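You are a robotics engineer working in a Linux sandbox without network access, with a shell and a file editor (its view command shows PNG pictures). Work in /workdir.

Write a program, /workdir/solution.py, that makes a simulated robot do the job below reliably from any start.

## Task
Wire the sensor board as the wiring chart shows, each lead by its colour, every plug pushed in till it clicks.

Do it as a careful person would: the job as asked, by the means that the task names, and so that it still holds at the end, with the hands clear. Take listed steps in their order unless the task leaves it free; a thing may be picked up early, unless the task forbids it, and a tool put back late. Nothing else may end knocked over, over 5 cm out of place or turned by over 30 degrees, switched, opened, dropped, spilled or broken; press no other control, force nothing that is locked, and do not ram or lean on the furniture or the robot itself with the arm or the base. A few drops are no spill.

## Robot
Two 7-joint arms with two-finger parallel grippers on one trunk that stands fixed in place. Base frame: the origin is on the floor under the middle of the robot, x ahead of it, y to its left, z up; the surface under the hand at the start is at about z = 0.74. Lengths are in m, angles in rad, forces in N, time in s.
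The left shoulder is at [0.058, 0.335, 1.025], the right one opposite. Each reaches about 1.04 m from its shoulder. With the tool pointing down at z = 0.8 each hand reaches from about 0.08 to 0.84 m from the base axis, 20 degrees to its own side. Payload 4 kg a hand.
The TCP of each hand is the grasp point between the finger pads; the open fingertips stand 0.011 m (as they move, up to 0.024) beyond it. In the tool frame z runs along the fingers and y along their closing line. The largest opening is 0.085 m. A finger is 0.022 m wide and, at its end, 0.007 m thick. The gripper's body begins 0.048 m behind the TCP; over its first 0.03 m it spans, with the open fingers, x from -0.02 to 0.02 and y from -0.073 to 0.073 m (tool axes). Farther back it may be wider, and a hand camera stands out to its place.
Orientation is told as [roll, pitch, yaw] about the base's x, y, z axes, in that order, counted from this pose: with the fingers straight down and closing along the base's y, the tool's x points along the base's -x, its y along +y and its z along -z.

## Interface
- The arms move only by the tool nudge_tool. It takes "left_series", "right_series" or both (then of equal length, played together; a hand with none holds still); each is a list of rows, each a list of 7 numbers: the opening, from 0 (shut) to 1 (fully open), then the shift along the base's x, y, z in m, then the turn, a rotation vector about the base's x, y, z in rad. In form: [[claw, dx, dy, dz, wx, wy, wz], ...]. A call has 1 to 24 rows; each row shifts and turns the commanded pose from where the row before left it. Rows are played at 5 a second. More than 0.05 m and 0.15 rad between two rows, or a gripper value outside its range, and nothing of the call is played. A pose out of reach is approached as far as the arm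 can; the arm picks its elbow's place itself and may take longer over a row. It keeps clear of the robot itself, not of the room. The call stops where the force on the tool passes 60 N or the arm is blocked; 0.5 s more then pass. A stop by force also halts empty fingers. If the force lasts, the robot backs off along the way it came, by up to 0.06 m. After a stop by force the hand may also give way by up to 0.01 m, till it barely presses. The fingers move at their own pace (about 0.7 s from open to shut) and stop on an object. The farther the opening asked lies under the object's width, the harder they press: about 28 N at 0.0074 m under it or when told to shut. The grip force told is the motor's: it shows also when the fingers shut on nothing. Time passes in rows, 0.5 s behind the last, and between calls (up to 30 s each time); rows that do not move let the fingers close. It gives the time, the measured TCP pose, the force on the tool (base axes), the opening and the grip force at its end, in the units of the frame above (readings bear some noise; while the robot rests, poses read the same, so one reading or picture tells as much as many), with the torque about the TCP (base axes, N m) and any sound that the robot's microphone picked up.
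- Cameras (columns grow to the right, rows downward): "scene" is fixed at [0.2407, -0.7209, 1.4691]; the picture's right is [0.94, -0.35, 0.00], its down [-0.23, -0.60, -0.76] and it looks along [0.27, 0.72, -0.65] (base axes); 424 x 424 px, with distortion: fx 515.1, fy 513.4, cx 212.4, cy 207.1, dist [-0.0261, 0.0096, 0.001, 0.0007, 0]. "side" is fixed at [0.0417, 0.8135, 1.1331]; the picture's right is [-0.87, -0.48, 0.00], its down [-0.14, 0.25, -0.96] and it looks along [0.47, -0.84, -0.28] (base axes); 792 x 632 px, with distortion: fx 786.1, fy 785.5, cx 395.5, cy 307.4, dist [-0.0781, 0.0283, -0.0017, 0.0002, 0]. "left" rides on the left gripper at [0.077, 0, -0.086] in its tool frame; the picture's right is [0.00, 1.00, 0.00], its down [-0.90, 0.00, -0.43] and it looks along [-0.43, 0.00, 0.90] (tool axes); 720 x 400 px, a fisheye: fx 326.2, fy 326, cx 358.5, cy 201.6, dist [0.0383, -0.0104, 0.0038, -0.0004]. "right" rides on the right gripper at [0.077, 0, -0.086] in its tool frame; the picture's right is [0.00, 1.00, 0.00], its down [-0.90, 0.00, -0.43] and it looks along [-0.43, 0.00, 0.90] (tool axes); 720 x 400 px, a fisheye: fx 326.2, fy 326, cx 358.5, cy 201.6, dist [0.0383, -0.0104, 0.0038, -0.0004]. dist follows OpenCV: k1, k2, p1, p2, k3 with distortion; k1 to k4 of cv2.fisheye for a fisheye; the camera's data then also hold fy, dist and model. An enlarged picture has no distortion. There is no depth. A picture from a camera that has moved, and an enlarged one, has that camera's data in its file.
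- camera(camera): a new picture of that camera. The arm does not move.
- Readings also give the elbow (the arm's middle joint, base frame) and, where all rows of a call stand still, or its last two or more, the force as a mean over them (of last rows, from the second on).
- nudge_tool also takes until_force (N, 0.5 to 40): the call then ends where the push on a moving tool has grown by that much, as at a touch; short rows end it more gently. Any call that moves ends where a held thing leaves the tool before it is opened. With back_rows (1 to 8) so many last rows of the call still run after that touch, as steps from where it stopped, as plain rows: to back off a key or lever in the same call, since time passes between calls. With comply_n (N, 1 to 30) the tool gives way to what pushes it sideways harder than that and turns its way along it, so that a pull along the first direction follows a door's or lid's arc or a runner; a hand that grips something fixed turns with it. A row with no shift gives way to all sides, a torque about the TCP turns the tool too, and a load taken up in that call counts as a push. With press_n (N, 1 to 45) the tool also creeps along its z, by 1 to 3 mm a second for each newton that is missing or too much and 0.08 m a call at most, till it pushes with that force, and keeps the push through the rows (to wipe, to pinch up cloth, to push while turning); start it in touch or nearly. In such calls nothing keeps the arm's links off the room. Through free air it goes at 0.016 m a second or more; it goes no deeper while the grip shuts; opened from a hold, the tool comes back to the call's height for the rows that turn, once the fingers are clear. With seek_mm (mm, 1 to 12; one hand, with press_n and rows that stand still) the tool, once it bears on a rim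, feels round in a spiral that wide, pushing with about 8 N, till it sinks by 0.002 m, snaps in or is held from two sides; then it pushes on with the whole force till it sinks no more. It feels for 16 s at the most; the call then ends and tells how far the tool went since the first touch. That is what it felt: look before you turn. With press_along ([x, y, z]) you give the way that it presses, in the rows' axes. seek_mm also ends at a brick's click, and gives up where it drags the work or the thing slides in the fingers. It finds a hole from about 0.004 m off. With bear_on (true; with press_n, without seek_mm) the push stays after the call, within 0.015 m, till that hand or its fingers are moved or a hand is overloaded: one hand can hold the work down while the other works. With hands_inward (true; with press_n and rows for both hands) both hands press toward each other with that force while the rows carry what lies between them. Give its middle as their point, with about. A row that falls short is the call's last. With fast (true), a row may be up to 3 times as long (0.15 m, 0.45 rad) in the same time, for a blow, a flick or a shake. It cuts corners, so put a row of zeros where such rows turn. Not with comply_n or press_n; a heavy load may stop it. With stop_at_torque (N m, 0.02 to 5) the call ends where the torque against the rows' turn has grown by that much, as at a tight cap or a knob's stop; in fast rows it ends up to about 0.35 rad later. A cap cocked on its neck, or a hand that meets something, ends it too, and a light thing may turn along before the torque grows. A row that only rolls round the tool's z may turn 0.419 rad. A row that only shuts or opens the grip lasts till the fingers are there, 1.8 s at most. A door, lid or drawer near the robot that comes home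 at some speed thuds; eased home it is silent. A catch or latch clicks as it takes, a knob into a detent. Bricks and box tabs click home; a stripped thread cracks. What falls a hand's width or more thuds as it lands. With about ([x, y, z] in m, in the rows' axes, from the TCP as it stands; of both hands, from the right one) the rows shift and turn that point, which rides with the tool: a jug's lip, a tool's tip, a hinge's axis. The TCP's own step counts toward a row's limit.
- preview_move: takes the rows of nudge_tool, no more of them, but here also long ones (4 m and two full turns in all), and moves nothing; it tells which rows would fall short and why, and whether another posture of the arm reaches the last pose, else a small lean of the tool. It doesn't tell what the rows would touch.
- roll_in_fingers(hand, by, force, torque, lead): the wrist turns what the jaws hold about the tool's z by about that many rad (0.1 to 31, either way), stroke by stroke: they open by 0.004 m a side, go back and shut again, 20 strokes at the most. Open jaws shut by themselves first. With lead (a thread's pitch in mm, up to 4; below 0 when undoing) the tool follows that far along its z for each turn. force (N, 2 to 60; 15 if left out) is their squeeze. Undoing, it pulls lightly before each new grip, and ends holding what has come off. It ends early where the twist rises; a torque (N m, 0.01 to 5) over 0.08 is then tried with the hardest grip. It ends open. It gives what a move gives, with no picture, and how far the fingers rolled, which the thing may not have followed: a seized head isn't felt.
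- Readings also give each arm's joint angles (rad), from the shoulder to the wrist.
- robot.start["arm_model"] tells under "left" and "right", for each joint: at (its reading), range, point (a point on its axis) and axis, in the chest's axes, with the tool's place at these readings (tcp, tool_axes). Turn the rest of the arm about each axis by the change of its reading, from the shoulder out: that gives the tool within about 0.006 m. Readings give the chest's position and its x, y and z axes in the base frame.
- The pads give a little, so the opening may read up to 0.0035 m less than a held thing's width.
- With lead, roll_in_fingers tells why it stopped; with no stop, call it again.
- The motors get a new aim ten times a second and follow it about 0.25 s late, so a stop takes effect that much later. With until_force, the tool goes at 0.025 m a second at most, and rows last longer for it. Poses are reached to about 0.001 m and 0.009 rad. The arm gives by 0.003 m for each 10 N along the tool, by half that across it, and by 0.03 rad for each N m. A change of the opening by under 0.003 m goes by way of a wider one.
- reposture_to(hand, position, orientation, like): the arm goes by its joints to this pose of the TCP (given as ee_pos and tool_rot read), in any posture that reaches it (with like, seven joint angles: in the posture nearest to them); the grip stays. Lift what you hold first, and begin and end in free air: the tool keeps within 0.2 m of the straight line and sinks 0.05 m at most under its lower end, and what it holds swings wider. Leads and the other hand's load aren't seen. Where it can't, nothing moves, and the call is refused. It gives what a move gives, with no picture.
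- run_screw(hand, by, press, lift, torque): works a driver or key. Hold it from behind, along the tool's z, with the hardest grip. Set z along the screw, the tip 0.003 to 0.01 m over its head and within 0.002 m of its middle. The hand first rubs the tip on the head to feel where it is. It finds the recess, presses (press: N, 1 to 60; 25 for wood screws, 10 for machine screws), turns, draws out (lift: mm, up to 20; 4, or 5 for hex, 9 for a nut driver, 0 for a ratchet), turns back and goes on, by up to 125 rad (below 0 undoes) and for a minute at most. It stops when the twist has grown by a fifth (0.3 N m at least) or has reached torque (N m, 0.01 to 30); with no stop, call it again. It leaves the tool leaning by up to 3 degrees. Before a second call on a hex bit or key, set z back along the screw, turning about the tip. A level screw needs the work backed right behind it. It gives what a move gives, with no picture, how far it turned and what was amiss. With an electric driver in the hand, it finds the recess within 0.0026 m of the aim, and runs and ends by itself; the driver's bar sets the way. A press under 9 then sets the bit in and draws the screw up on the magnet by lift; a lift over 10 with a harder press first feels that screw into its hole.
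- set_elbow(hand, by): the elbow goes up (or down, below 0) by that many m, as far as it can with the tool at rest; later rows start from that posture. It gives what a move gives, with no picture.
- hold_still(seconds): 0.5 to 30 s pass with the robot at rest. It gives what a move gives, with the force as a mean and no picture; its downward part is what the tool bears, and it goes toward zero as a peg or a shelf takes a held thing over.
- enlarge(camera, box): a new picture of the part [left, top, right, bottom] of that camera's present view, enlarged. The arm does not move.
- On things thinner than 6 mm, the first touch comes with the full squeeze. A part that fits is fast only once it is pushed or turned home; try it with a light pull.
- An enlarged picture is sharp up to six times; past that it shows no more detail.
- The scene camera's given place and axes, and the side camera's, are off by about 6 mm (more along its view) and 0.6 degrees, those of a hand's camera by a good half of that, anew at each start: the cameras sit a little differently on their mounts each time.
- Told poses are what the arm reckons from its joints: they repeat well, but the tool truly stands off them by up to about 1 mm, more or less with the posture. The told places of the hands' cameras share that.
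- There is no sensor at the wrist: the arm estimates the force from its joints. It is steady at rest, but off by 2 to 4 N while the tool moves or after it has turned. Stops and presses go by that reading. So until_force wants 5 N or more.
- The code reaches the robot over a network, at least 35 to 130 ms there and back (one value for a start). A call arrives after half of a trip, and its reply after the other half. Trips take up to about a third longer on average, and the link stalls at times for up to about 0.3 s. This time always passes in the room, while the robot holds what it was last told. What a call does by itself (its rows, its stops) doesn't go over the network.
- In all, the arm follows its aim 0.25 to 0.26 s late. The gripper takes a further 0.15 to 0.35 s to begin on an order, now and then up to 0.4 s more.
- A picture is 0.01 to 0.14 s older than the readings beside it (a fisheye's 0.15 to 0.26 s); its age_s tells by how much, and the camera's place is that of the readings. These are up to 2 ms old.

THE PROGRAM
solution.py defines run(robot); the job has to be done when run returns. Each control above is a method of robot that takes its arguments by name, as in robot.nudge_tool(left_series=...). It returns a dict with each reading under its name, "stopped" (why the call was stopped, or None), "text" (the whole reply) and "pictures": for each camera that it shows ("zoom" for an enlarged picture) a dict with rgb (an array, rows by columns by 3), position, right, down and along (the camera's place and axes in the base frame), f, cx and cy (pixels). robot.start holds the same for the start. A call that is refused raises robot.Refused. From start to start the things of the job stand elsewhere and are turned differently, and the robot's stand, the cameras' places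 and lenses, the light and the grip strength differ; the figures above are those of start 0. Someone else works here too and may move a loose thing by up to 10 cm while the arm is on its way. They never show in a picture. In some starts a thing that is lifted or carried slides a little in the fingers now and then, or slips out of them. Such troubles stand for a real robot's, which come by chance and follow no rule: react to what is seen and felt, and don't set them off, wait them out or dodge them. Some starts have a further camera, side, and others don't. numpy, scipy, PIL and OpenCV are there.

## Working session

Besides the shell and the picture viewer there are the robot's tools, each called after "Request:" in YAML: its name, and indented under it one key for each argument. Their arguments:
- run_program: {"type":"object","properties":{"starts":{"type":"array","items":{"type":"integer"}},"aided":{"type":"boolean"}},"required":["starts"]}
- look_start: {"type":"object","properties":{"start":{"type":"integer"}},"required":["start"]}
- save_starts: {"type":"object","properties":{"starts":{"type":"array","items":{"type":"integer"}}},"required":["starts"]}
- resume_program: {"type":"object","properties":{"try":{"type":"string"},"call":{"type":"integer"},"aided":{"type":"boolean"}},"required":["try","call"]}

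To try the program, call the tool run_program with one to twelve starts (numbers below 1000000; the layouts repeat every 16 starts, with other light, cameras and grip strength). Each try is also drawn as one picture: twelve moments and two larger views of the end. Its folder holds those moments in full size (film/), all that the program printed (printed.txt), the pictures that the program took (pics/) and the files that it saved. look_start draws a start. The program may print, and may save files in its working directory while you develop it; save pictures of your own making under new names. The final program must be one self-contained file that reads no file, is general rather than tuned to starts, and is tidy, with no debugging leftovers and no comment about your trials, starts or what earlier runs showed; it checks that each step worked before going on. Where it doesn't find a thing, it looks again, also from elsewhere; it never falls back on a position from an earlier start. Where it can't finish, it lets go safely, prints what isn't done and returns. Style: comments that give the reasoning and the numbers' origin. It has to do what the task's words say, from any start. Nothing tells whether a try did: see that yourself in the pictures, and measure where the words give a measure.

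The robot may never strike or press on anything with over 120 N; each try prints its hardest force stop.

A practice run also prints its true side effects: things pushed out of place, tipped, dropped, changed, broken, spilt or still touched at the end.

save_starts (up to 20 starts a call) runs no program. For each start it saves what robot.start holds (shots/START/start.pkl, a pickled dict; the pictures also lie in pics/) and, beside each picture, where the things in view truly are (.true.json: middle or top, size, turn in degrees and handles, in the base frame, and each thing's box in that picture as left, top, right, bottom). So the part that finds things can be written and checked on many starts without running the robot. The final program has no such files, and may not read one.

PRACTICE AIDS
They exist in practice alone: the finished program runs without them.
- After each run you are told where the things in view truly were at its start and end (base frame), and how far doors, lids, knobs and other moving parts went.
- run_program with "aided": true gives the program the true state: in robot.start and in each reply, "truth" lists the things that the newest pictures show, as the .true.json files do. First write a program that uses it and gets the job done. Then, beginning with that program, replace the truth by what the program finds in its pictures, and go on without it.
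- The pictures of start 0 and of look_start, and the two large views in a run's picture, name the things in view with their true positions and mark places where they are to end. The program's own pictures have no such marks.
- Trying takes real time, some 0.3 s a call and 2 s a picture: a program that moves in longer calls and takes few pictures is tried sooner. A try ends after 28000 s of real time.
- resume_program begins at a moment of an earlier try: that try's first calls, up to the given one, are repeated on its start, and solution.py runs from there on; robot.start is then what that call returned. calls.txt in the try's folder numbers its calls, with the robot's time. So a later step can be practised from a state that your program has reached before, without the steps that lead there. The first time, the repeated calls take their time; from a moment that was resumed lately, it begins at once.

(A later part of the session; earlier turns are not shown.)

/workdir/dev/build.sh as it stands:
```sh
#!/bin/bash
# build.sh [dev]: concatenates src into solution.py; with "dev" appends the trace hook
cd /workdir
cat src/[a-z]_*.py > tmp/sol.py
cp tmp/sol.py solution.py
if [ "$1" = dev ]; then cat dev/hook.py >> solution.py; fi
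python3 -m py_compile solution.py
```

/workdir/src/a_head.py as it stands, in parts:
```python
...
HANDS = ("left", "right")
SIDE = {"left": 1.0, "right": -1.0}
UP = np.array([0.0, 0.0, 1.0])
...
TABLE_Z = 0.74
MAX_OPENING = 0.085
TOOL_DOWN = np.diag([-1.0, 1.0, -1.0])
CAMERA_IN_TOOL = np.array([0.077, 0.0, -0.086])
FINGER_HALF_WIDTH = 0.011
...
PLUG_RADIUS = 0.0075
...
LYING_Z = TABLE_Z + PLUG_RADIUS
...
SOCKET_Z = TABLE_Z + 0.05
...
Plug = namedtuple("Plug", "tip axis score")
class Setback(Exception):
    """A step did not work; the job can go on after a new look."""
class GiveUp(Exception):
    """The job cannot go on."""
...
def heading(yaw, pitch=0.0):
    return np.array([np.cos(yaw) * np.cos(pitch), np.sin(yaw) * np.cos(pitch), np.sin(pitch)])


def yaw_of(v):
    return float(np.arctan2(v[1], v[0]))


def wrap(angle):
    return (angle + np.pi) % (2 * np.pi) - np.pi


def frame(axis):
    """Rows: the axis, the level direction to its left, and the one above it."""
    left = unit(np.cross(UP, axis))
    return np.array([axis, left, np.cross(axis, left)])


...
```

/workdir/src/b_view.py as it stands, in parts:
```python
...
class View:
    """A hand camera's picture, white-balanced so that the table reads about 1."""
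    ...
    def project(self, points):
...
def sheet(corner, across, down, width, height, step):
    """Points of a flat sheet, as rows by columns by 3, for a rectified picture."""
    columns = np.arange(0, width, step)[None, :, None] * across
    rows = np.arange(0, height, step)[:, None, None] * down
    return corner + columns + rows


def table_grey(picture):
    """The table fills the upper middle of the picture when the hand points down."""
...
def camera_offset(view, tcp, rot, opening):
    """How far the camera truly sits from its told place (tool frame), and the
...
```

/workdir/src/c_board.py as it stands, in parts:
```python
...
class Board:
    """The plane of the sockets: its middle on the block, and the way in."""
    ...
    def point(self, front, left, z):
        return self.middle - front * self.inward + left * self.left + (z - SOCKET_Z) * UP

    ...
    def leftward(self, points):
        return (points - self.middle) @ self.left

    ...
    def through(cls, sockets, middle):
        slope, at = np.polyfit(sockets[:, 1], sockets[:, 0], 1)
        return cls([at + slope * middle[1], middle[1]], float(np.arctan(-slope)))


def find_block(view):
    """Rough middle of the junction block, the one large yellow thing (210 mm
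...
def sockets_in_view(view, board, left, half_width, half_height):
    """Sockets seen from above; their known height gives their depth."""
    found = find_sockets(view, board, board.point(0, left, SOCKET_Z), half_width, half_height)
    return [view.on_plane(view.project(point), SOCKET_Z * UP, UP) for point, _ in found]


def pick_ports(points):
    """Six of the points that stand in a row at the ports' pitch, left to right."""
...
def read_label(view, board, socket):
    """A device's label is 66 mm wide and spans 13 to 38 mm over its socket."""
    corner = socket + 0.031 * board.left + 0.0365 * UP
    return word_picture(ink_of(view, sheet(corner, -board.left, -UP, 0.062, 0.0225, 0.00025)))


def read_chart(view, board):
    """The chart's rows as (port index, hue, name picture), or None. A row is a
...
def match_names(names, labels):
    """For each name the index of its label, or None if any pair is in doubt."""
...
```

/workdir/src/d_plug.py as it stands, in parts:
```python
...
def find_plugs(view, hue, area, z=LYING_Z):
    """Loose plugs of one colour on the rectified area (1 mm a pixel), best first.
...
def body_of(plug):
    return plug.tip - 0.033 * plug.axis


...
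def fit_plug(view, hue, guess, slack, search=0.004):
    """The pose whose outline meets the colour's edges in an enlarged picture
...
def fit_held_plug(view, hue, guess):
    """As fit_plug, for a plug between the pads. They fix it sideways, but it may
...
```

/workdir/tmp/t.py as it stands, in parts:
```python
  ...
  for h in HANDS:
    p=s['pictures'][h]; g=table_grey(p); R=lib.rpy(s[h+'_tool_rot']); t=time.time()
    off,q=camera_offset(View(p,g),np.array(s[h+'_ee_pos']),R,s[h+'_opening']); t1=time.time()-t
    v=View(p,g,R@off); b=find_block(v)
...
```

```bash
cd /workdir; cat > src/e_arms.py <<'E'

# ---------------------------------------------------------------- arms

# With the wrist as it starts, its last joint is at its limit when the hand
# faces the board. The flipped wrist (joints 5 and 7 half a turn on, joint 6
# mirrored, elbow outward) leaves nearly half a turn free each way.
FLIP_PLACE = np.array([0.42, 0.3, 1.15])
FLIPPED = [-0.88, 0.5, -1.62, 1.38, -2.63, -1.75, -0.63]
PARK_PLACE = np.array([0.32, 0.56, 1.1])
SHOULDER = np.array([0.058, 0.335, 1.025])
WRIST_BEHIND_TCP = 0.31


def mirrored(point, hand):
    return point * [1, SIDE[hand], 1]


def tool_rot(yaw, tilt=0.0, roll=0.0):
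    """The hand faces yaw, with its camera behind; tilt swings the fingers forward."""
    return Rotation.from_euler("ZXY", [yaw, roll, -tilt]).as_matrix() @ TOOL_DOWN


def tool_angles(hand, rot):
    """Yaw, tilt and roll. Yaw is counted so that no turn passes the wrist's
    stop, which lies where the hand faces its own elbow."""
    yaw, roll, pitch = Rotation.from_matrix(rot @ TOOL_DOWN).as_euler("ZXY")
    forearm = -0.7 * SIDE[hand]
    return np.array([forearm + wrap(yaw - forearm), -pitch, roll])


def stretch(hand, pose):
    """Shoulder to wrist; the arm's two links allow 0.24 to 0.735 m."""
    tcp, rot = pose
    return np.linalg.norm(tcp - WRIST_BEHIND_TCP * rot[:, 2] - mirrored(SHOULDER, hand))


def raised(pose, by):
    return pose[0] + by * UP, pose[1]


def camera_pose(place, rot):
    return place - rot @ CAMERA_IN_TOOL, rot


class Arms:
    """Moves by poses, (TCP, rotation), and pictures with corrected cameras."""

    def __init__(self, robot):
        self.robot = robot
        self.state = robot.start
        self.opening = {hand: MAX_OPENING for hand in HANDS}
        self.grey, self.offset = {}, {}

    def pose(self, hand):
        rot = Rotation.from_euler("xyz", self.state[hand + "_tool_rot"]).as_matrix() @ TOOL_DOWN
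        return np.array(self.state[hand + "_ee_pos"]), rot

    def width(self, hand):
        return self.state[hand + "_opening"]

    def force(self, hand):
        return np.array(self.state[hand + "_ft_force"])

    def clicked(self):
        heard = [line for line in self.state["text"].splitlines() if line.startswith("heard")]
        return any(sound in line for line in heard for sound in ("snap", "click"))

    def _rows(self, hand, poses, step, turn):
        rows, (tcp, rot) = [], self.pose(hand)
        for goal, goal_rot in poses:
            start, end = tool_angles(hand, rot), tool_angles(hand, goal_rot)
            count = int(max(np.linalg.norm(goal - tcp) / step, np.abs(end - start).sum() / turn)) + 1
            shift = (goal - tcp) / count
            for angles in np.linspace(start, end, count + 1)[1:]:
                after = tool_rot(*angles)
                rows.append([self.opening[hand] / MAX_OPENING, *map(float, shift),
                             *map(float, Rotation.from_matrix(after @ rot.T).as_rotvec())])
                rot = after
            tcp = goal
        return rows

    def play(self, hand, rows, **options):
        self.state = self.robot.nudge_tool(**{hand + "_series": rows}, **options)

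    def move(self, hand, *poses, opening=None, step=0.045, turn=0.145, settle=False):
        """Through the poses in straight lines. A picture is up to 0.26 s older than
        its readings and the arm lags as much, so settle waits two rows more."""
        if opening is not None:
            self.opening[hand] = opening
        rows = self._rows(hand, poses, step, turn) + [self._still(hand)] * (2 if settle else 0)
        for first in range(0, len(rows), 24):
            self.play(hand, rows[first:first + 24])
            if self.state["stopped"]:
                raise Setback(f"the {hand} hand was stopped: {self.state['stopped']}")
        (tcp, rot), (goal, goal_rot) = self.pose(hand), poses[-1]
        if np.linalg.norm(tcp - goal) > 0.006 or Rotation.from_matrix(rot @ goal_rot.T).magnitude() > 0.06:
            raise Setback(f"the {hand} hand fell short of its goal")

    def _still(self, hand):
        return [self.opening[hand] / MAX_OPENING] + [0.0] * 6

    def feel(self, hand, shift, force, step=0.004):
        """A slow straight move that ends when the push has grown by that force."""
        tcp, rot = self.pose(hand)
        self.play(hand, self._rows(hand, [(tcp + shift, rot)], step, 1.0), until_force=force)
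        return bool(self.state["stopped"])

    def grip(self, hand, opening):
        self.opening[hand] = opening
        self.play(hand, [self._still(hand)] * 2)

    def can_reach(self, hand, *poses):
        try:
            reply = self.robot.preview_move(**{hand + "_series": self._rows(hand, poses, 1.0, 1.5)})
        except self.robot.Refused:
            return False
        return "would fall short" not in reply["text"]

    def flip(self, hand):
        """Into the flipped posture, unless the wrist is still in it."""
        joints = self.state[hand + "_joint angles"]
        if joints[5] < -0.5 and joints[4] < -1.2:
            return
        place = mirrored(FLIP_PLACE, hand)
        try:
            self.state = self.robot.reposture_to(hand=hand, position=place.tolist(),
                                                 orientation=[0.0, 0.0, 0.0], like=FLIPPED)
        except self.robot.Refused as refusal:
            print(f"The {hand} wrist stays as it is: {refusal}")

    def park(self, hand):
        park = mirrored(PARK_PLACE, hand)
        if np.linalg.norm(self.pose(hand)[0] - park) > 0.02:
            self.move(hand, (park, tool_rot(0.0)), opening=MAX_OPENING)

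    def calibrate(self, hand, picture):
        self.grey[hand] = table_grey(picture)
        self.offset[hand], quality = camera_offset(View(picture, self.grey[hand]), *self.pose(hand), self.width(hand))
        # Pads that are found score 0.7 or more, on any background.
        return quality > 0.62

    def view(self, hand, picture):
        return View(picture, self.grey[hand], self.pose(hand)[1] @ self.offset[hand])

    def look(self, hand):
        return self.view(hand, self.robot.camera(camera=hand)["pictures"][hand])

    def zoom(self, hand, point, size):
        """An enlarged picture, size pixels of the fisheye's wide, round a point."""
        tcp, rot = self.pose(hand)
        first = self.robot.start["pictures"][hand]
        first_rot = Rotation.from_euler("xyz", self.robot.start[hand + "_tool_rot"]).as_matrix() @ TOOL_DOWN
        # Carry the point back to where the camera stood for its first picture.
        local = (point - tcp) @ rot - self.offset[hand]
        pixel = View(first, self.grey[hand]).project(self.robot.start[hand + "_ee_pos"] + first_rot @ local)
        left, top = np.clip(pixel - size / 2, 0, np.array(first["rgb"].shape[1::-1]) - size).astype(int).tolist()
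        reply = self.robot.enlarge(camera=hand, box=[left, top, left + size, top + size])
        return self.view(hand, reply["pictures"]["zoom"])

E
cat > src/f_job.py <<'E'

# ---------------------------------------------------------------- the job

# The fingers lean forward by 11 degrees: that keeps the gripper's body 9 mm or
# more off the devices and the beacon's lamp when the plug is home.
TILT = 0.19
# The pads' middle takes the plug 34 mm behind its tip, on the coloured body.
GRIP_AT = 0.034
# With nearly shut fingers the tips end 23.5 mm beyond the TCP.
FINGERTIP = 0.0235
GRIP_OPENING = 0.027

Lead = namedtuple("Lead", "name hue sockets")


def other(hand):
    return HANDS[1 - HANDS.index(hand)]


def grip_pose(point, yaw, tilt, gap):
    """The pads' middle line runs through the point, and the lowest corner of the
    fingertips ends gap below it."""
    rot = tool_rot(yaw, tilt)
    lowest = FINGERTIP * np.cos(tilt) + FINGER_HALF_WIDTH * np.sin(tilt)
    return point - (lowest - gap) / np.cos(tilt) * rot[:, 2], rot


def plug_grip(plug):
    # The tips stay 2 mm over the table, which is 5.5 mm under the plug's axis.
    return grip_pose(plug.tip - GRIP_AT * plug.axis, yaw_of(plug.axis), TILT, PLUG_RADIUS - 0.002)


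def into_tool(plug, pose):
    tcp, rot = pose
    return Plug((plug.tip - tcp) @ rot, plug.axis @ rot, plug.score)


def out_of_tool(held, pose):
    tcp, rot = pose
    return Plug(tcp + rot @ held.tip, rot @ held.axis, held.score)


def holding_pose(held, tip, yaw, roll=0.0):
    """The pose that puts the held plug level, facing yaw, with its tip there."""
    rot = tool_rot(yaw, TILT, roll)
    rot = Rotation.align_vectors([heading(yaw)], [rot @ held.axis])[0].as_matrix() @ rot
    return tip - rot @ held.tip, rot


class Job:
    def __init__(self, robot):
        self.arms = Arms(robot)
        self.board = None
        self.leads = []
        self.sockets = {}
        self.plugged = set()
        self.held = {}

    # ---- finding the board and reading the chart

    def prepare(self):
        arms = self.arms
        start = arms.robot.start["pictures"]
        good = {hand: arms.calibrate(hand, start[hand]) for hand in HANDS}
        blocks = [find_block(arms.view(hand, start[hand])) for hand in HANDS]
        for hand in HANDS:
            arms.move(hand, (mirrored(FLIP_PLACE, hand), tool_rot(0.0)), settle=not good[hand])
            if not good[hand] and not arms.calibrate(hand, arms.robot.camera(camera=hand)["pictures"][hand]):
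                raise GiveUp(f"the {hand} camera does not show its fingers clearly")
        for hand in HANDS:
            arms.flip(hand)
        return [b for b in blocks if b is not None]

    def look_at_face(self, hand, board, left, front=0.19, height=0.17):
        """The camera looks down on the sockets at about 45 degrees, clear of the fingers."""
        arms = self.arms
        arms.park(other(hand))
        place = board.point(front, left, SOCKET_Z + height)
        arms.move(hand, camera_pose(place, tool_rot(board.yaw, 0.42)), opening=MAX_OPENING, settle=True)

    def find_ports(self, guesses):
        arms = self.arms
        for attempt in range(4):
            if attempt >= len(guesses):
                hand = HANDS[attempt % 2]
                arms.park(other(hand))
                arms.move(hand, (mirrored(np.array([0.46, 0.08, 1.08]), hand), tool_rot(0.0, 0.15)), settle=True)
                guess = find_block(arms.look(hand))
            else:
                guess = guesses[attempt]
            if guess is None:
                continue
            # The yellow patch's middle lies some 15 mm behind the front face.
            board = Board(guess - [0.015, 0, 0], 0.0)
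            hand = HANDS[(int(guess[1] < 0) + attempt) % 2]
            self.look_at_face(hand, board, 0.0)
            view = arms.look(hand)
            ports = pick_ports(sockets_in_view(view, board, 0.0, 0.16, 0.045))
            if ports is not None:
                board = Board.through(ports, ports.mean(0))
                ports = pick_ports(sockets_in_view(view, board, 0.0, 0.11, 0.008))
            if ports is not None:
                self.board = Board.through(ports, ports.mean(0))
                return ports, hand
        raise GiveUp("the junction block's ports were not found")

    def find_chart(self, hand):
        arms, board = self.arms, self.board
        for left, front, z in ((0.0, 0.14, 1.19), (0.1, 0.18, 1.22), (-0.1, 0.18, 1.22), (0.0, 0.1, 1.15)):
            arms.park(other(hand))
            pose = camera_pose(board.point(front, left, z), tool_rot(board.yaw, 0.72))
            if arms.can_reach(hand, pose):
                arms.move(hand, pose, settle=True)
                rows = read_chart(arms.zoom(hand, board.point(-0.25, 0.0, TABLE_Z + 0.19), 400), board)
                if rows:
                    return rows
            hand = other(hand)
        raise GiveUp("the wiring chart could not be read")

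    def find_devices(self, first_hand, front, height):
        """The devices' sockets and labels; each hand looks along its side of the rail."""
        arms, board = self.arms, self.board
        sockets, labels = [], []
        for hand in (first_hand, other(first_hand)):
            # The rail carries devices from 0.15 to 0.42 m on both sides of the block.
            left = 0.29 * SIDE[hand]
            self.look_at_face(hand, board, left, front, height)
            view = arms.zoom(hand, board.point(0, left, SOCKET_Z + 0.01), 390)
            for socket in sockets_in_view(view, board, left, 0.16, 0.012):
                label = read_label(view, board, socket)
                if label is not None:
                    sockets.append(socket)
                    labels.append(label)
        return sockets, labels

    def survey(self):
        ports, hand = self.find_ports(self.prepare())
        rows = self.find_chart(hand)
        for front, height in ((0.2, 0.17), (0.23, 0.15), (0.2, 0.21)):
            devices, labels = self.find_devices(hand, front, height)
            order = match_names([name for _, _, name in rows], labels)
            if order is not None:
                break
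        else:
            raise GiveUp("the devices on the chart were not all found on the rail")
        # The whole row of sockets gives the board's direction better than the block.
        board = self.board = Board.through(np.vstack([ports, devices]), ports.mean(0))
        for (port, hue, _), device in zip(rows, order):
            # The ports are numbered from the left, as printed on the block.
            ends = {f"port {port + 1}": ports[port], f"the device for port {port + 1}": devices[device]}
            self.sockets.update({name: board.point(0, board.leftward(p), SOCKET_Z) for name, p in ends.items()})
            self.leads.append(Lead(f"lead {port + 1}", hue, tuple(ends)))
            print(f"Chart: the lead of hue {hue:.0f} joins port {port + 1} to the device "
                  f"{board.leftward(devices[device]):+.3f} m left of the block.")

    # ---- looking over the table

    def overview(self):
        """One picture from each hand, from 0.39 m over its half of the table."""
        arms, board = self.arms, self.board
        views = []
        for hand in sorted(HANDS, key=lambda h: SIDE[h] * arms.pose(h)[0][1]):
            place = board.point(0.265, 0.19 * SIDE[hand], TABLE_Z + 0.39)
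            arms.move(hand, camera_pose(place, tool_rot(board.yaw)), opening=MAX_OPENING)
            arms.flip(hand)
            views.append(arms.look(hand))
        return views

    def loose_plugs(self, views):
        board, plugs = self.board, {}
        for lead in self.leads:
            found = []
            for view in views:
                # Beyond 50 degrees to the side a plug is too distorted to tell.
                reach = 1.2 * (view.origin[2] - TABLE_Z)
                corner = board.point(0.42, board.leftward(view.origin) + reach, LYING_Z)
                area = sheet(corner, -board.left, board.inward, 2 * reach, 0.405, 0.001)
                for plug in find_plugs(view, lead.hue, area):
                    found.append((plug.score - 0.3 * abs(board.leftward(plug.tip) - board.leftward(view.origin)), plug))
            kept = []
            for _, plug in sorted(found, key=lambda f: -f[0]):
                seated = any(np.linalg.norm(body_of(plug) - self.sockets[s]) < 0.05 for s in self.plugged & set(lead.sockets))
                if not seated and all(np.linalg.norm(body_of(plug) - body_of(p)) > 0.014 for p in kept):
                    kept.append(plug)
            plugs[lead] = kept[:len(set(lead.sockets) - self.plugged)]
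        return plugs

    # ---- choosing what to do next

    def roll_for(self, hand, held, socket):
        """The plug is round, so the hand may lean about it toward its own
        shoulder; this brings far sockets within a comfortable 0.68 m."""
        for roll in np.arange(0, 0.41, 0.1) * -SIDE[hand]:
            if stretch(hand, holding_pose(held, socket, self.board.yaw, roll)) < 0.68:
                break
        return roll

    def strain(self, hand, pose):
        """0 for an easy pose; grows as the arm nears its reach or its wrist's stop."""
        length = stretch(hand, pose)
        bearing = yaw_of(pose[0] - mirrored(SHOULDER, hand))
        twist = abs(tool_angles(hand, pose[1])[0] - bearing)
        return max(0, length - 0.64) * 12 + max(0, 0.33 - length) * 12 + max(0, twist - 2.3) * 1.5

    def options(self, plugs):
        board, options = self.board, []
        for lead, loose in plugs.items():
            free = [s for s in lead.sockets if s not in self.plugged]
            for plug in loose:
                grip = plug_grip(plug)
                held = into_tool(plug, grip)
                for name in free:
                    socket = self.sockets[name]
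                    # A lead that is begun comes first; then those nearest the
                    # board, since the plugged cables will come to lie there.
                    cost = 10 * np.mean([board.front(body_of(p)) for p in loose]) - 3 * (len(free) == 1)
                    cost += 3 * board.front(body_of(plug))
                    if len(loose) == 2:
                        # The plug on the lead's left goes to the left socket, or the cable crosses itself.
                        twin = loose[1] if plug is loose[0] else loose[0]
                        on_left = (plug.tip - twin.tip) @ frame(plug.axis)[1] > 0
                        cost += 0.6 * (on_left != (name == max(free, key=lambda s: board.leftward(self.sockets[s]))))
                    for hand in HANDS:
                        home = holding_pose(held, socket, board.yaw, self.roll_for(hand, held, socket))
                        if max(stretch(hand, grip), stretch(hand, home)) < 0.725:
                            strain = self.strain(hand, grip) + self.strain(hand, home)
                            options.append((cost + strain + 0.2 * stretch(hand, home), lead, plug, name, hand))
        return [option[1:] for option in sorted(options, key=lambda o: o[0])]

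    def way_to_socket(self, hand, held, start, socket):
        """From the grip to 60 mm before the socket and 15 mm over it, where the
        camera sees the socket beyond the plug's nose."""
        board, roll = self.board, self.roll_for(hand, held, socket)
        over = holding_pose(held, socket - 0.075 * board.inward + 0.045 * UP, board.yaw, roll)
        before = holding_pose(held, socket - 0.06 * board.inward + 0.015 * UP, board.yaw, roll)
        return [raised(start, 0.085), over, before]

    def feasible(self, hand, plug, socket):
        grip = plug_grip(plug)
        held = into_tool(plug, grip)
        home = holding_pose(held, socket + 0.025 * self.board.inward, self.board.yaw, self.roll_for(hand, held, socket))
        return self.arms.can_reach(hand, raised(grip, 0.13), grip, *self.way_to_socket(hand, held, grip, socket), home)

    # ---- one plug

    def close_look(self, hand, lead, plug):
        """Hover 55 mm over the grip and measure the plug where it lies now."""
        arms = self.arms
        grip = plug_grip(plug)
        arms.move(hand, raised(grip, 0.13), raised(grip, 0.055), opening=GRIP_OPENING, settle=True)
        view = arms.zoom(hand, body_of(plug), 220)
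        area = sheet(body_of(plug) - [0.04, 0.04, 0], [1, 0, 0], [0, 1, 0], 0.08, 0.08, 0.001)
        near = [p for p in find_plugs(view, lead.hue, area) if p.axis @ plug.axis > 0.8]
        if not near:
            raise Setback(f"a plug of {lead.name} is not where it was seen")
        rough = min(near, key=lambda p: np.linalg.norm(body_of(p) - body_of(plug)))
        fine = fit_plug(view, lead.hue, rough, np.array([0.005, 0.004, 0.002, 0.2, 0.06]))
        if fine.score < 0.55:
            raise Setback(f"a plug of {lead.name} is not clear to see")
        return fine, view

    def measure_held(self, hand, lead, view):
        pose = self.arms.pose(hand)
        if self.arms.width(hand) < 0.011:
            raise Setback(f"the plug of {lead.name} is not in the fingers")
        plug = fit_held_plug(view, lead.hue, out_of_tool(self.held[hand], pose))
        if plug.score < 0.5:
            raise Setback(f"the plug of {lead.name} does not sit squarely in the fingers")
        self.held[hand] = into_tool(plug, pose)
        return self.held[hand]

    def pick(self, hand, lead, plug):
        arms = self.arms
        plug, view = self.close_look(hand, lead, plug)
        grip = plug_grip(plug)
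        arms.move(hand, raised(grip, 0.025), step=0.02)
        if arms.feel(hand, grip[0] - arms.pose(hand)[0], 12.0, 0.005):
            raise Setback(f"the fingers met something beside the plug of {lead.name}")
        arms.grip(hand, 0.0)
        self.held[hand] = into_tool(plug, arms.pose(hand))
        if not 0.011 < arms.width(hand) < 0.0165:
            raise Setback(f"the fingers shut to {arms.width(hand):.4f} m, which is not one plug")

    def insert(self, hand, lead, name):
        arms, board, socket = self.arms, self.board, self.sockets[name]
        way = self.way_to_socket(hand, self.held[hand], arms.pose(hand), socket)
        arms.move(hand, *way, step=0.028, turn=0.12, settle=True)
        for attempt in range(3):
            middle = out_of_tool(self.held[hand], arms.pose(hand)).tip - 0.012 * board.inward
            view = arms.zoom(hand, middle, 150)
            held = self.measure_held(hand, lead, view)
            seen = find_sockets(view, board, socket, 0.005, 0.005)
            aim = seen[0][0] if seen else socket
            roll = self.roll_for(hand, held, socket)

            def at(front, up=0.0):
                return holding_pose(held, aim - front * board.inward + up * UP, board.yaw, roll)

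            arms.move(hand, at(0.02, 0.012), at(0.005), step=0.012)
            arms.feel(hand, at(-0.028)[0] - arms.pose(hand)[0], 22.0)
            depth = -board.front(out_of_tool(held, arms.pose(hand)).tip)
            if arms.clicked():
                self.plugged.add(name)
                self.let_go(hand)
                print(f"{lead.name}: clicked into {name}.")
                return
            arms.move(hand, at(0.02), at(0.06, 0.015), step=0.012, settle=True)
        raise Setback(f"the plug of {lead.name} did not click into {name}")

    def let_go(self, hand):
        """Open by 5 mm a side, which keeps 7 mm off the next port's plug, and draw up."""
        arms = self.arms
        arms.grip(hand, 0.025)
        self.held.pop(hand, None)
        tcp, rot = arms.pose(hand)
        clear = tcp - 0.05 * rot[:, 2]
        arms.move(hand, (clear, rot), (clear - 0.02 * self.board.inward + 0.07 * UP, rot), step=0.025)

    def recover(self, hand):
        arms = self.arms
        tcp, rot = arms.pose(hand)
        if hand in self.held and arms.width(hand) > 0.003 and tcp[2] > TABLE_Z + 0.045:
            tcp = tcp - max(0, 0.14 - self.board.front(tcp)) * self.board.inward
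            rot = tool_rot(tool_angles(hand, rot)[0], TILT)
            arms.move(hand, (tcp, rot), (np.r_[tcp[:2], TABLE_Z + 0.035], rot), step=0.02)
        if tcp[2] < TABLE_Z + 0.15:
            self.let_go(hand)

    def step(self):
        plugs = self.loose_plugs(self.overview())
        for lead, plug, name, hand in self.options(plugs)[:8]:
            self.arms.park(other(hand))
            if self.feasible(hand, plug, self.sockets[name]):
                try:
                    self.pick(hand, lead, plug)
                    self.insert(hand, lead, name)
                except Setback as setback:
                    print(f"Setback: {setback}.")
                    self.recover(hand)
                return
        raise GiveUp("no plug is in reach")

    def wire(self):
        for _ in range(16):
            if len(self.plugged) == len(self.sockets):
                break
            self.step()
        self.overview()


def run(robot):
    job = Job(robot)
    try:
        job.survey()
        job.wire()
    except (GiveUp, Setback, robot.Refused) as trouble:
        print(f"Stopped: {trouble}.")
    missing = [name for name in job.sockets if name not in job.plugged]
    print("Not done: " + ", ".join(missing) if missing or not job.sockets else "All leads are plugged in.")
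E
cat > dev/hook.py <<'E'


# ==== DEV HOOK (not in the final file) ====
import time as _t, pickle as _pk, traceback as _tb
_LOG=[]; _N=[0]; _OUT=open('trace.txt','w'); _T0=_t.time()
def _f(x):
    if isinstance(x,Plug): return f"Plug(tip {np.round(x.tip,4).tolist()} yaw {np.degrees(yaw_of(x.axis)):.0f} pitch {np.degrees(np.arcsin(x.axis[2])):.1f} sc {x.score:.2f})"
    if isinstance(x,Lead): return x.name
    if isinstance(x,View): return 'V'
    if isinstance(x,np.ndarray): return str(np.round(x,4).tolist()) if x.size<20 else f'arr{x.shape}'
    if isinstance(x,(list,tuple)): return '['+', '.join(_f(y) for y in x)+']'
    if isinstance(x,dict): return '{'+', '.join(_f(k)+': '+_f(v) for k,v in x.items())+'}'
    if isinstance(x,(float,np.floating)): return f'{x:.4g}'
    return str(x)[:60]
def _w(*a): print(*a,file=_OUT,flush=True)
class _Spy:
    def __init__(s,r): s._r=r; s.start=r.start; s.Refused=r.Refused; _LOG.append(('start',{},s._strip(r.start)))
    def _strip(s,rep):
        return {k:({c:{a:b for a,b in p.items() if a!='rgb'} for c,p in v.items()} if k=='pictures' else v) for k,v in rep.items()}
    def __getattr__(s,name):
        def call(**kw):
            try: rep=getattr(s._r,name)(**kw)
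            except s.Refused as e:
                _N[0]+=1; _w(_N[0],name,'REFUSED',e); raise
            _N[0]+=1; _LOG.append((name,kw,s._strip(rep)))
            h=kw.get('hand') or kw.get('camera') or ('left' if 'left_series' in kw else 'right')
            ex=[l[:150] for l in rep['text'].split('\n') if not l.startswith(('time','left_','right_','chest','taken')) and 'joints allow' not in l and 'its own' not in l]
            if h+'_ee_pos' in rep:
                _w(_N[0],name[:5],h[0],f"t{rep['time']:.0f}",rep[h+'_ee_pos'],np.round(rep[h+'_tool_rot'],2).tolist(),'F',rep[h+'_ft_force'],'op',rep[h+'_opening'],'q',np.round(rep[h+'_joint angles'],1).tolist(),*ex)
            else: _w(_N[0],name[:7],h[0],*ex)
            return rep
        return call
def _trace(owner,name,args=True):
    fn=getattr(owner,name) if not isinstance(owner,dict) else owner[name]
    def g(*a,**k):
        r=fn(*a,**k)
        _w('   >',name,_f([x for x in a if isinstance(x,(str,Lead))]) if args else '','=',_f(r)[:900]); return r
    if isinstance(owner,dict): owner[name]=g
    else: setattr(owner,name,g)
for _n in ('camera_offset','fit_plug','match_names','pick_ports','find_block'): _trace(globals(),_n,False)
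for _n in ('loose_plugs','measure_held','feasible','blocked','hooked_point','free_spot','seated','cable_grip'):
    if hasattr(Job,_n): _trace(Job,_n)
_fs=find_sockets
def find_sockets(view,board,around,hw,hh):
    r=_fs(view,board,around,hw,hh); _w('   > sockets',[(round(float(board.leftward(p)-board.leftward(around))*1000,1),round(float(p[2]-around[2])*1000,1),round(float(s),2)) for p,s in r]); return r
_print=print
def print(*a,**k):
    if 'file' not in k: _w('PRINT',*a)
    _print(*a,**k)
_run=run
def run(robot):
    try: _run(_Spy(robot))
    except Exception: _print(_tb.format_exc()); _w(_tb.format_exc())
    finally:
        _pk.dump(_LOG,open('log.pkl','wb')); _print('real s',round(_t.time()-_T0))
E
dev/build.sh dev
```

```text
(no output)
```

Request:
run_program:
  starts: [0]
  aided: true

```text
start 0: the program ran to its end; ended at 46 s after 27 calls; force stops 0; side effects: none; picture: runs/006_start0/film.png
truly, at the start (base frame, m): yellow lead middle [0.434, 0.34, 0.743]; yellow plug middle [0.363, 0.18, 0.748], turned -178.0 degrees; yellow plug middle [0.412, 0.175, 0.748], turned -160.0 degrees; purple lead middle [0.323, -0.176, 0.743]; purple plug middle [0.269, -0.014, 0.747], turned -169.0 degrees; purple plug middle [0.31, -0.005, 0.747], turned -169.0 degrees; blue lead middle [0.386, 0.241, 0.745]; blue plug middle [0.414, 0.064, 0.747], turned 12.0 degrees; blue plug middle [0.447, 0.095, 0.747], turned 4.0 degrees; green lead middle [0.305, 0.252, 0.743]; green plug middle [0.275, 0.084, 0.747], turned 177.0 degrees; green plug middle [0.317, 0.082, 0.747], turned 177.0 degrees; orange lead middle [0.464, -0.233, 0.743]; orange plug middle [0.382, -0.083, 0.747], turned -159.0 degrees; orange plug middle [0.421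, -0.067, 0.747], turned -159.0 degrees; wiring chart middle [0.805, -0.035, 0.903], turned -92.0 degrees
truly, at the end (base frame, m): yellow lead middle [0.434, 0.34, 0.743]; yellow plug middle [0.363, 0.18, 0.748], turned -178.0 degrees; yellow plug middle [0.412, 0.175, 0.748], turned -160.0 degrees; purple lead middle [0.323, -0.176, 0.743]; purple plug middle [0.269, -0.014, 0.747], turned -169.0 degrees; purple plug middle [0.31, -0.005, 0.747], turned -169.0 degrees; blue lead middle [0.386, 0.241, 0.745]; blue plug middle [0.414, 0.064, 0.747], turned 12.0 degrees; blue plug middle [0.447, 0.095, 0.747], turned 4.0 degrees; green lead middle [0.305, 0.252, 0.743]; green plug middle [0.275, 0.084, 0.747], turned 177.0 degrees; green plug middle [0.317, 0.082, 0.747], turned 177.0 degrees; orange lead middle [0.464, -0.233, 0.743]; orange plug middle [0.382, -0.083, 0.747], turned -159.0 degrees; orange plug middle [0.421, -0.067, 0.747], turned -159.0 degrees; wiring chart middle [0.805, -0.035, 0.903], turned -92.0 degrees
The left wrist stays as it is: it found no way there; nothing moved
The right wrist stays as it is: it found no way there; nothing moved
Stopped: the devices on the chart were not all found on the rail.
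Not done: 
real s 69
```

```bash
cd /workdir && ls && wc -l src/*.py dev/*.py && cat dev/build.sh dev/hook.py
```

```text
__pycache__
dev
pics
runs
shots
solution.py
src
start0
tmp
   91 src/a_head.py
  123 src/b_view.py
  194 src/c_board.py
  141 src/d_plug.py
  159 src/e_arms.py
  359 src/f_job.py
   55 dev/hook.py
   45 dev/lib.py
   15 dev/m.py
   12 dev/mont.py
   12 dev/truth.py
 1206 total
#!/bin/bash
# build.sh [dev]: concatenates src into solution.py; with "dev" appends the trace hook
cd /workdir
cat src/[a-z]_*.py > tmp/sol.py
cp tmp/sol.py solution.py
if [ "$1" = dev ]; then cat dev/hook.py >> solution.py; fi
python3 -m py_compile solution.py


# ==== DEV HOOK (not in the final file) ====
import time as _t, pickle as _pk, traceback as _tb
_LOG=[]; _N=[0]; _OUT=open('trace.txt','w'); _T0=_t.time()
def _f(x):
    if isinstance(x,Plug): return f"Plug(tip {np.round(x.tip,4).tolist()} yaw {np.degrees(yaw_of(x.axis)):.0f} pitch {np.degrees(np.arcsin(x.axis[2])):.1f} sc {x.score:.2f})"
    if isinstance(x,Lead): return x.name
    if isinstance(x,View): return 'V'
    if isinstance(x,np.ndarray): return str(np.round(x,4).tolist()) if x.size<20 else f'arr{x.shape}'
    if isinstance(x,(list,tuple)): return '['+', '.join(_f(y) for y in x)+']'
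    if isinstance(x,dict): return '{'+', '.join(_f(k)+': '+_f(v) for k,v in x.items())+'}'
    if isinstance(x,(float,np.floating)): return f'{x:.4g}'
    return str(x)[:60]
def _w(*a): print(*a,file=_OUT,flush=True)
class _Spy:
    def __init__(s,r): s._r=r; s.start=r.start; s.Refused=r.Refused; _LOG.append(('start',{},s._strip(r.start)))
    def _strip(s,rep):
        return {k:({c:{a:b for a,b in p.items() if a!='rgb'} for c,p in v.items()} if k=='pictures' else v) for k,v in rep.items()}
    def __getattr__(s,name):
        def call(**kw):
            try: rep=getattr(s._r,name)(**kw)
            except s.Refused as e:
                _N[0]+=1; _w(_N[0],name,'REFUSED',e); raise
            _N[0]+=1; _LOG.append((name,kw,s._strip(rep)))
            h=kw.get('hand') or kw.get('camera') or ('left' if 'left_series' in kw else 'right')
            ex=[l[:150] for l in rep['text'].split('\n') if not l.startswith(('time','left_','right_','chest','taken')) and 'joints allow' not in l and 'its own' not in l]
            if h+'_ee_pos' in rep:
                _w(_N[0],name[:5],h[0],f"t{rep['time']:.0f}",rep[h+'_ee_pos'],np.round(rep[h+'_tool_rot'],2).tolist(),'F',rep[h+'_ft_force'],'op',rep[h+'_opening'],'q',np.round(rep[h+'_joint angles'],1).tolist(),*ex)
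            else: _w(_N[0],name[:7],h[0],*ex)
            return rep
        return call
def _trace(owner,name,args=True):
    fn=getattr(owner,name) if not isinstance(owner,dict) else owner[name]
    def g(*a,**k):
        r=fn(*a,**k)
        _w('   >',name,_f([x for x in a if isinstance(x,(str,Lead))]) if args else '','=',_f(r)[:900]); return r
    if isinstance(owner,dict): owner[name]=g
    else: setattr(owner,name,g)
for _n in ('camera_offset','fit_plug','match_names','pick_ports','find_block'): _trace(globals(),_n,False)
for _n in ('loose_plugs','measure_held','feasible','blocked','hooked_point','free_spot','seated','cable_grip'):
    if hasattr(Job,_n): _trace(Job,_n)
_fs=find_sockets
def find_sockets(view,board,around,hw,hh):
    r=_fs(view,board,around,hw,hh); _w('   > sockets',[(round(float(board.leftward(p)-board.leftward(around))*1000,1),round(float(p[2]-around[2])*1000,1),round(float(s),2)) for p,s in r]); return r
_print=print
def print(*a,**k):
    if 'file' not in k: _w('PRINT',*a)
    _print(*a,**k)
_run=run
def run(robot):
    try: _run(_Spy(robot))
    except Exception: _print(_tb.format_exc()); _w(_tb.format_exc())
    finally:
        _pk.dump(_LOG,open('log.pkl','wb')); _print('real s',round(_t.time()-_T0))
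```

```bash
cd /workdir && cat src/a_head.py src/b_view.py
```

```text
"""Wire the sensor board as its chart shows.

The program calibrates both hand cameras on the robot's own finger pads, finds
the sockets, reads the chart and the device labels, and then plugs in one lead
after the other. Each plug is gripped from above, measured in the fingers, set
before its socket and pushed in until it clicks. Lengths are in m, angles in
rad, forces in N; all places are in the base frame unless a comment says else.
"""
from collections import namedtuple

import cv2
import numpy as np
from scipy import ndimage
from scipy.optimize import least_squares, linear_sum_assignment, minimize
from scipy.spatial.transform import Rotation

HANDS = ("left", "right")
SIDE = {"left": 1.0, "right": -1.0}
UP = np.array([0.0, 0.0, 1.0])

# The robot, from its description.
TABLE_Z = 0.74
MAX_OPENING = 0.085
TOOL_DOWN = np.diag([-1.0, 1.0, -1.0])
CAMERA_IN_TOOL = np.array([0.077, 0.0, -0.086])
FINGER_HALF_WIDTH = 0.011
FINGER_THICKNESS = 0.007

# The parts, measured in enlarged pictures. A plug, counted from its tip: black
# nose to 11 mm, steel collar to 22 mm, then the coloured body and its boot.
NOSE_LENGTH = 0.011
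PLUG_RADIUS = 0.0075
CABLE_RADIUS = 0.0022
PLUG_PROFILE = ((0.022, 0.0072), (0.043, 0.0072), (0.046, 0.0042), (0.055, 0.0032))
PLUG_LENGTH = PLUG_PROFILE[-1][0]
LYING_Z = TABLE_Z + PLUG_RADIUS
# All sockets lie in one upright plane, 50 mm over the table.
SOCKET_Z = TABLE_Z + 0.05
PORT_PITCH = 0.034
PORT_COUNT = 6
BLOCK_HUE = 47.0

Plug = namedtuple("Plug", "tip axis score")


class Setback(Exception):
    """A step did not work; the job can go on after a new look."""


class GiveUp(Exception):
    """The job cannot go on."""


def unit(v):
    v = np.asarray(v, float)
    return v / np.linalg.norm(v, axis=-1, keepdims=True)


def heading(yaw, pitch=0.0):
    return np.array([np.cos(yaw) * np.cos(pitch), np.sin(yaw) * np.cos(pitch), np.sin(pitch)])


def yaw_of(v):
    return float(np.arctan2(v[1], v[0]))


def wrap(angle):
    return (angle + np.pi) % (2 * np.pi) - np.pi


def frame(axis):
    """Rows: the axis, the level direction to its left, and the one above it."""
    left = unit(np.cross(UP, axis))
    return np.array([axis, left, np.cross(axis, left)])


def grid(*ranges):
    return np.stack(np.meshgrid(*ranges, indexing="ij"), -1).reshape(-1, len(ranges))


def disc(diameter):
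    return cv2.getStructuringElement(cv2.MORPH_ELLIPSE, (diameter | 1, diameter | 1))


def blobs(mask, least_area):
    """The (column, row) pixels of each connected patch, the largest first."""
    count, labels, stats, _ = cv2.connectedComponentsWithStats(mask.astype(np.uint8))
    large = [i for i in range(1, count) if stats[i, cv2.CC_STAT_AREA] >= least_area]
    large.sort(key=lambda i: -stats[i, cv2.CC_STAT_AREA])
    return [np.argwhere(labels == i)[:, ::-1].astype(float) for i in large]


# ---------------------------------------------------------------- pictures

class View:
    """A hand camera's picture, white-balanced so that the table reads about 1."""

    def __init__(self, picture, grey, shift=(0.0, 0.0, 0.0)):
        self.picture = picture
        self.origin = np.asarray(picture["position"], float) + shift
        self.axes = np.array([picture[k] for k in ("right", "down", "along")], float)
        self.focal = np.array([picture["f"], picture.get("fy", picture["f"])])
        self.centre = np.array([picture["cx"], picture["cy"]])
        self.fisheye = picture.get("model") == "fisheye"
        rgb = cv2.GaussianBlur(picture["rgb"].astype(np.float32), (0, 0), 0.6)
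        rgb /= np.asarray(grey, np.float32)
        self.light = rgb.mean(2)
        self.value = rgb.max(2)
        self.hue = cv2.cvtColor(rgb, cv2.COLOR_RGB2HSV)[..., 0]
        # The added 0.1 keeps the grain of dark pixels from passing for colour.
        self.saturation = (self.value - rgb.min(2)) / (self.value + 0.1)

    def _stretch(self, angle):
        return 1 + sum(k * angle ** (2 * i + 2) for i, k in enumerate(self.picture["dist"]))

    def project(self, points):
        c = (np.asarray(points) - self.origin) @ self.axes.T
        if self.fisheye:
            r = np.maximum(np.hypot(c[..., 0], c[..., 1]), 1e-9)
            angle = np.arctan2(r, c[..., 2])
            scale = angle * self._stretch(np.minimum(angle, 1.5)) / r
        else:
            scale = 1 / np.maximum(c[..., 2], 1e-4)
        return c[..., :2] * scale[..., None] * self.focal + self.centre

    def rays(self, pixels):
        q = (np.asarray(pixels, float) - self.centre) / self.focal
        depth = np.ones(q.shape[:-1])
        if self.fisheye:
            r = np.maximum(np.linalg.norm(q, axis=-1), 1e-9)
            angle = r
            for _ in range(6):
                angle = r / self._stretch(angle)
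            q, depth = q * (np.sin(angle) / r)[..., None], np.cos(angle)
        return unit(np.concatenate([q, depth[..., None]], -1)) @ self.axes

    def on_plane(self, pixels, point, normal):
        rays = self.rays(pixels)
        return self.origin + rays * ((point - self.origin) @ normal / (rays @ normal))[..., None]

    def sample(self, image, points, outside=0.0):
        return sample_pixels(image, self.project(points), outside)

    def tint(self, hue):
        """Saturation where the hue is this one. The nearest two hues of the
        leads, orange and yellow, lie 25 degrees apart; the gate shuts half way."""
        apart = np.abs((self.hue - hue + 180) % 360 - 180)
        return self.saturation * np.clip((14 - apart) / 4, 0, 1)

    def mask(self, hue):
        """0 to 1: greys stay under a saturation of 0.15, the leads reach 0.45 or more."""
        return np.clip((self.tint(hue) - 0.15) / 0.2, 0, 1)


def sample_pixels(image, pixels, outside=0.0):
    return ndimage.map_coordinates(image, [pixels[..., 1], pixels[..., 0]], order=1, cval=outside)


def sheet(corner, across, down, width, height, step):
    """Points of a flat sheet, as rows by columns by 3, for a rectified picture."""
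    columns = np.arange(0, width, step)[None, :, None] * across
    rows = np.arange(0, height, step)[:, None, None] * down
    return corner + columns + rows


def table_grey(picture):
    """The table fills the upper middle of the picture when the hand points down."""
    rgb = picture["rgb"]
    height, width = rgb.shape[:2]
    pixels = rgb[height // 20:height // 2, width // 6:-width // 6].reshape(-1, 3).astype(float)
    plain = (pixels.min(1) > 0.7 * pixels.max(1)) & (pixels.max(1) > 50)
    return np.median(pixels[plain] if plain.any() else pixels, 0)


def pad_edges(opening):
    """Edges of the open pads in the tool frame: points, their direction and the
    way to the brighter side. A pad is 22 by 37.5 mm and ends 11 mm beyond the
    TCP; its light back plate lies 1.5 to 6.9 mm behind the gripping face."""
    y = opening / 2
    edges = (((0.011, y + 0.0015, -0.0243), (0.011, y + 0.0015, 0.007), (0, 1, 0), 12),
             ((0.011, y + 0.0069, -0.0243), (0.011, y + 0.0069, -0.004), (0, -1, 0), 10),
             ((0.011, y + 0.0025, -0.0263), (0.011, y + 0.0059, -0.0263), (0, 0, 1), 5),
             ((-0.0105, y, -0.02), (-0.0105, y, 0.006), (-1, 0, 0), 10),
             ((-0.007, y, 0.011), (0.007, y, 0.011), (0, 0, 1), 8))
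    one = np.array([(p, unit(np.subtract(b, a)), bright)
                    for a, b, bright, count in edges for p in np.linspace(a, b, count)])
    return np.concatenate([one, one * [1, -1, 1]]).transpose(1, 0, 2)


def camera_offset(view, tcp, rot, opening):
    """How far the camera truly sits from its told place (tool frame), and the
    fit's quality, 0 to 1. The told place is off by several mm, which is more
    than a socket forgives; the pads in the picture show by how much."""
    points, along, bright = pad_edges(opening)
    base, ahead, aside = (view.project(tcp + p @ rot.T)
                          for p in (points, points + 1e-4 * along, points + 1e-4 * bright))
    normal = unit((ahead - base)[:, ::-1] * [-1, 1])
    normal *= np.sign(np.sum(normal * (aside - base), 1))[:, None]
    sharp = np.log(view.light + 0.06)

    def contrast(offset_mm, image):
        pixels = view.project(tcp + (points - offset_mm[..., None, :] / 1000) @ rot.T)
        step = sample_pixels(image, pixels + normal) - sample_pixels(image, pixels - normal)
        return np.tanh(step / 0.4).mean(-1)

    # The search spans four times the stated error; blurring widens its basin.
    coarse = grid(np.arange(-10, 11.0), np.arange(-10, 11.0), np.arange(-16, 17.0))
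    blurred = cv2.GaussianBlur(sharp, (0, 0), 1.7)
    best = coarse[np.argmax(contrast(coarse, blurred))]
    simplex = best + np.vstack([np.zeros(3), 0.6 * np.eye(3)])
    fit = minimize(lambda mm: -contrast(mm, sharp), best, method="Nelder-Mead",
                   options={"initial_simplex": simplex, "xatol": 0.02, "fatol": 1e-4})
    return fit.x / 1000, -fit.fun
```

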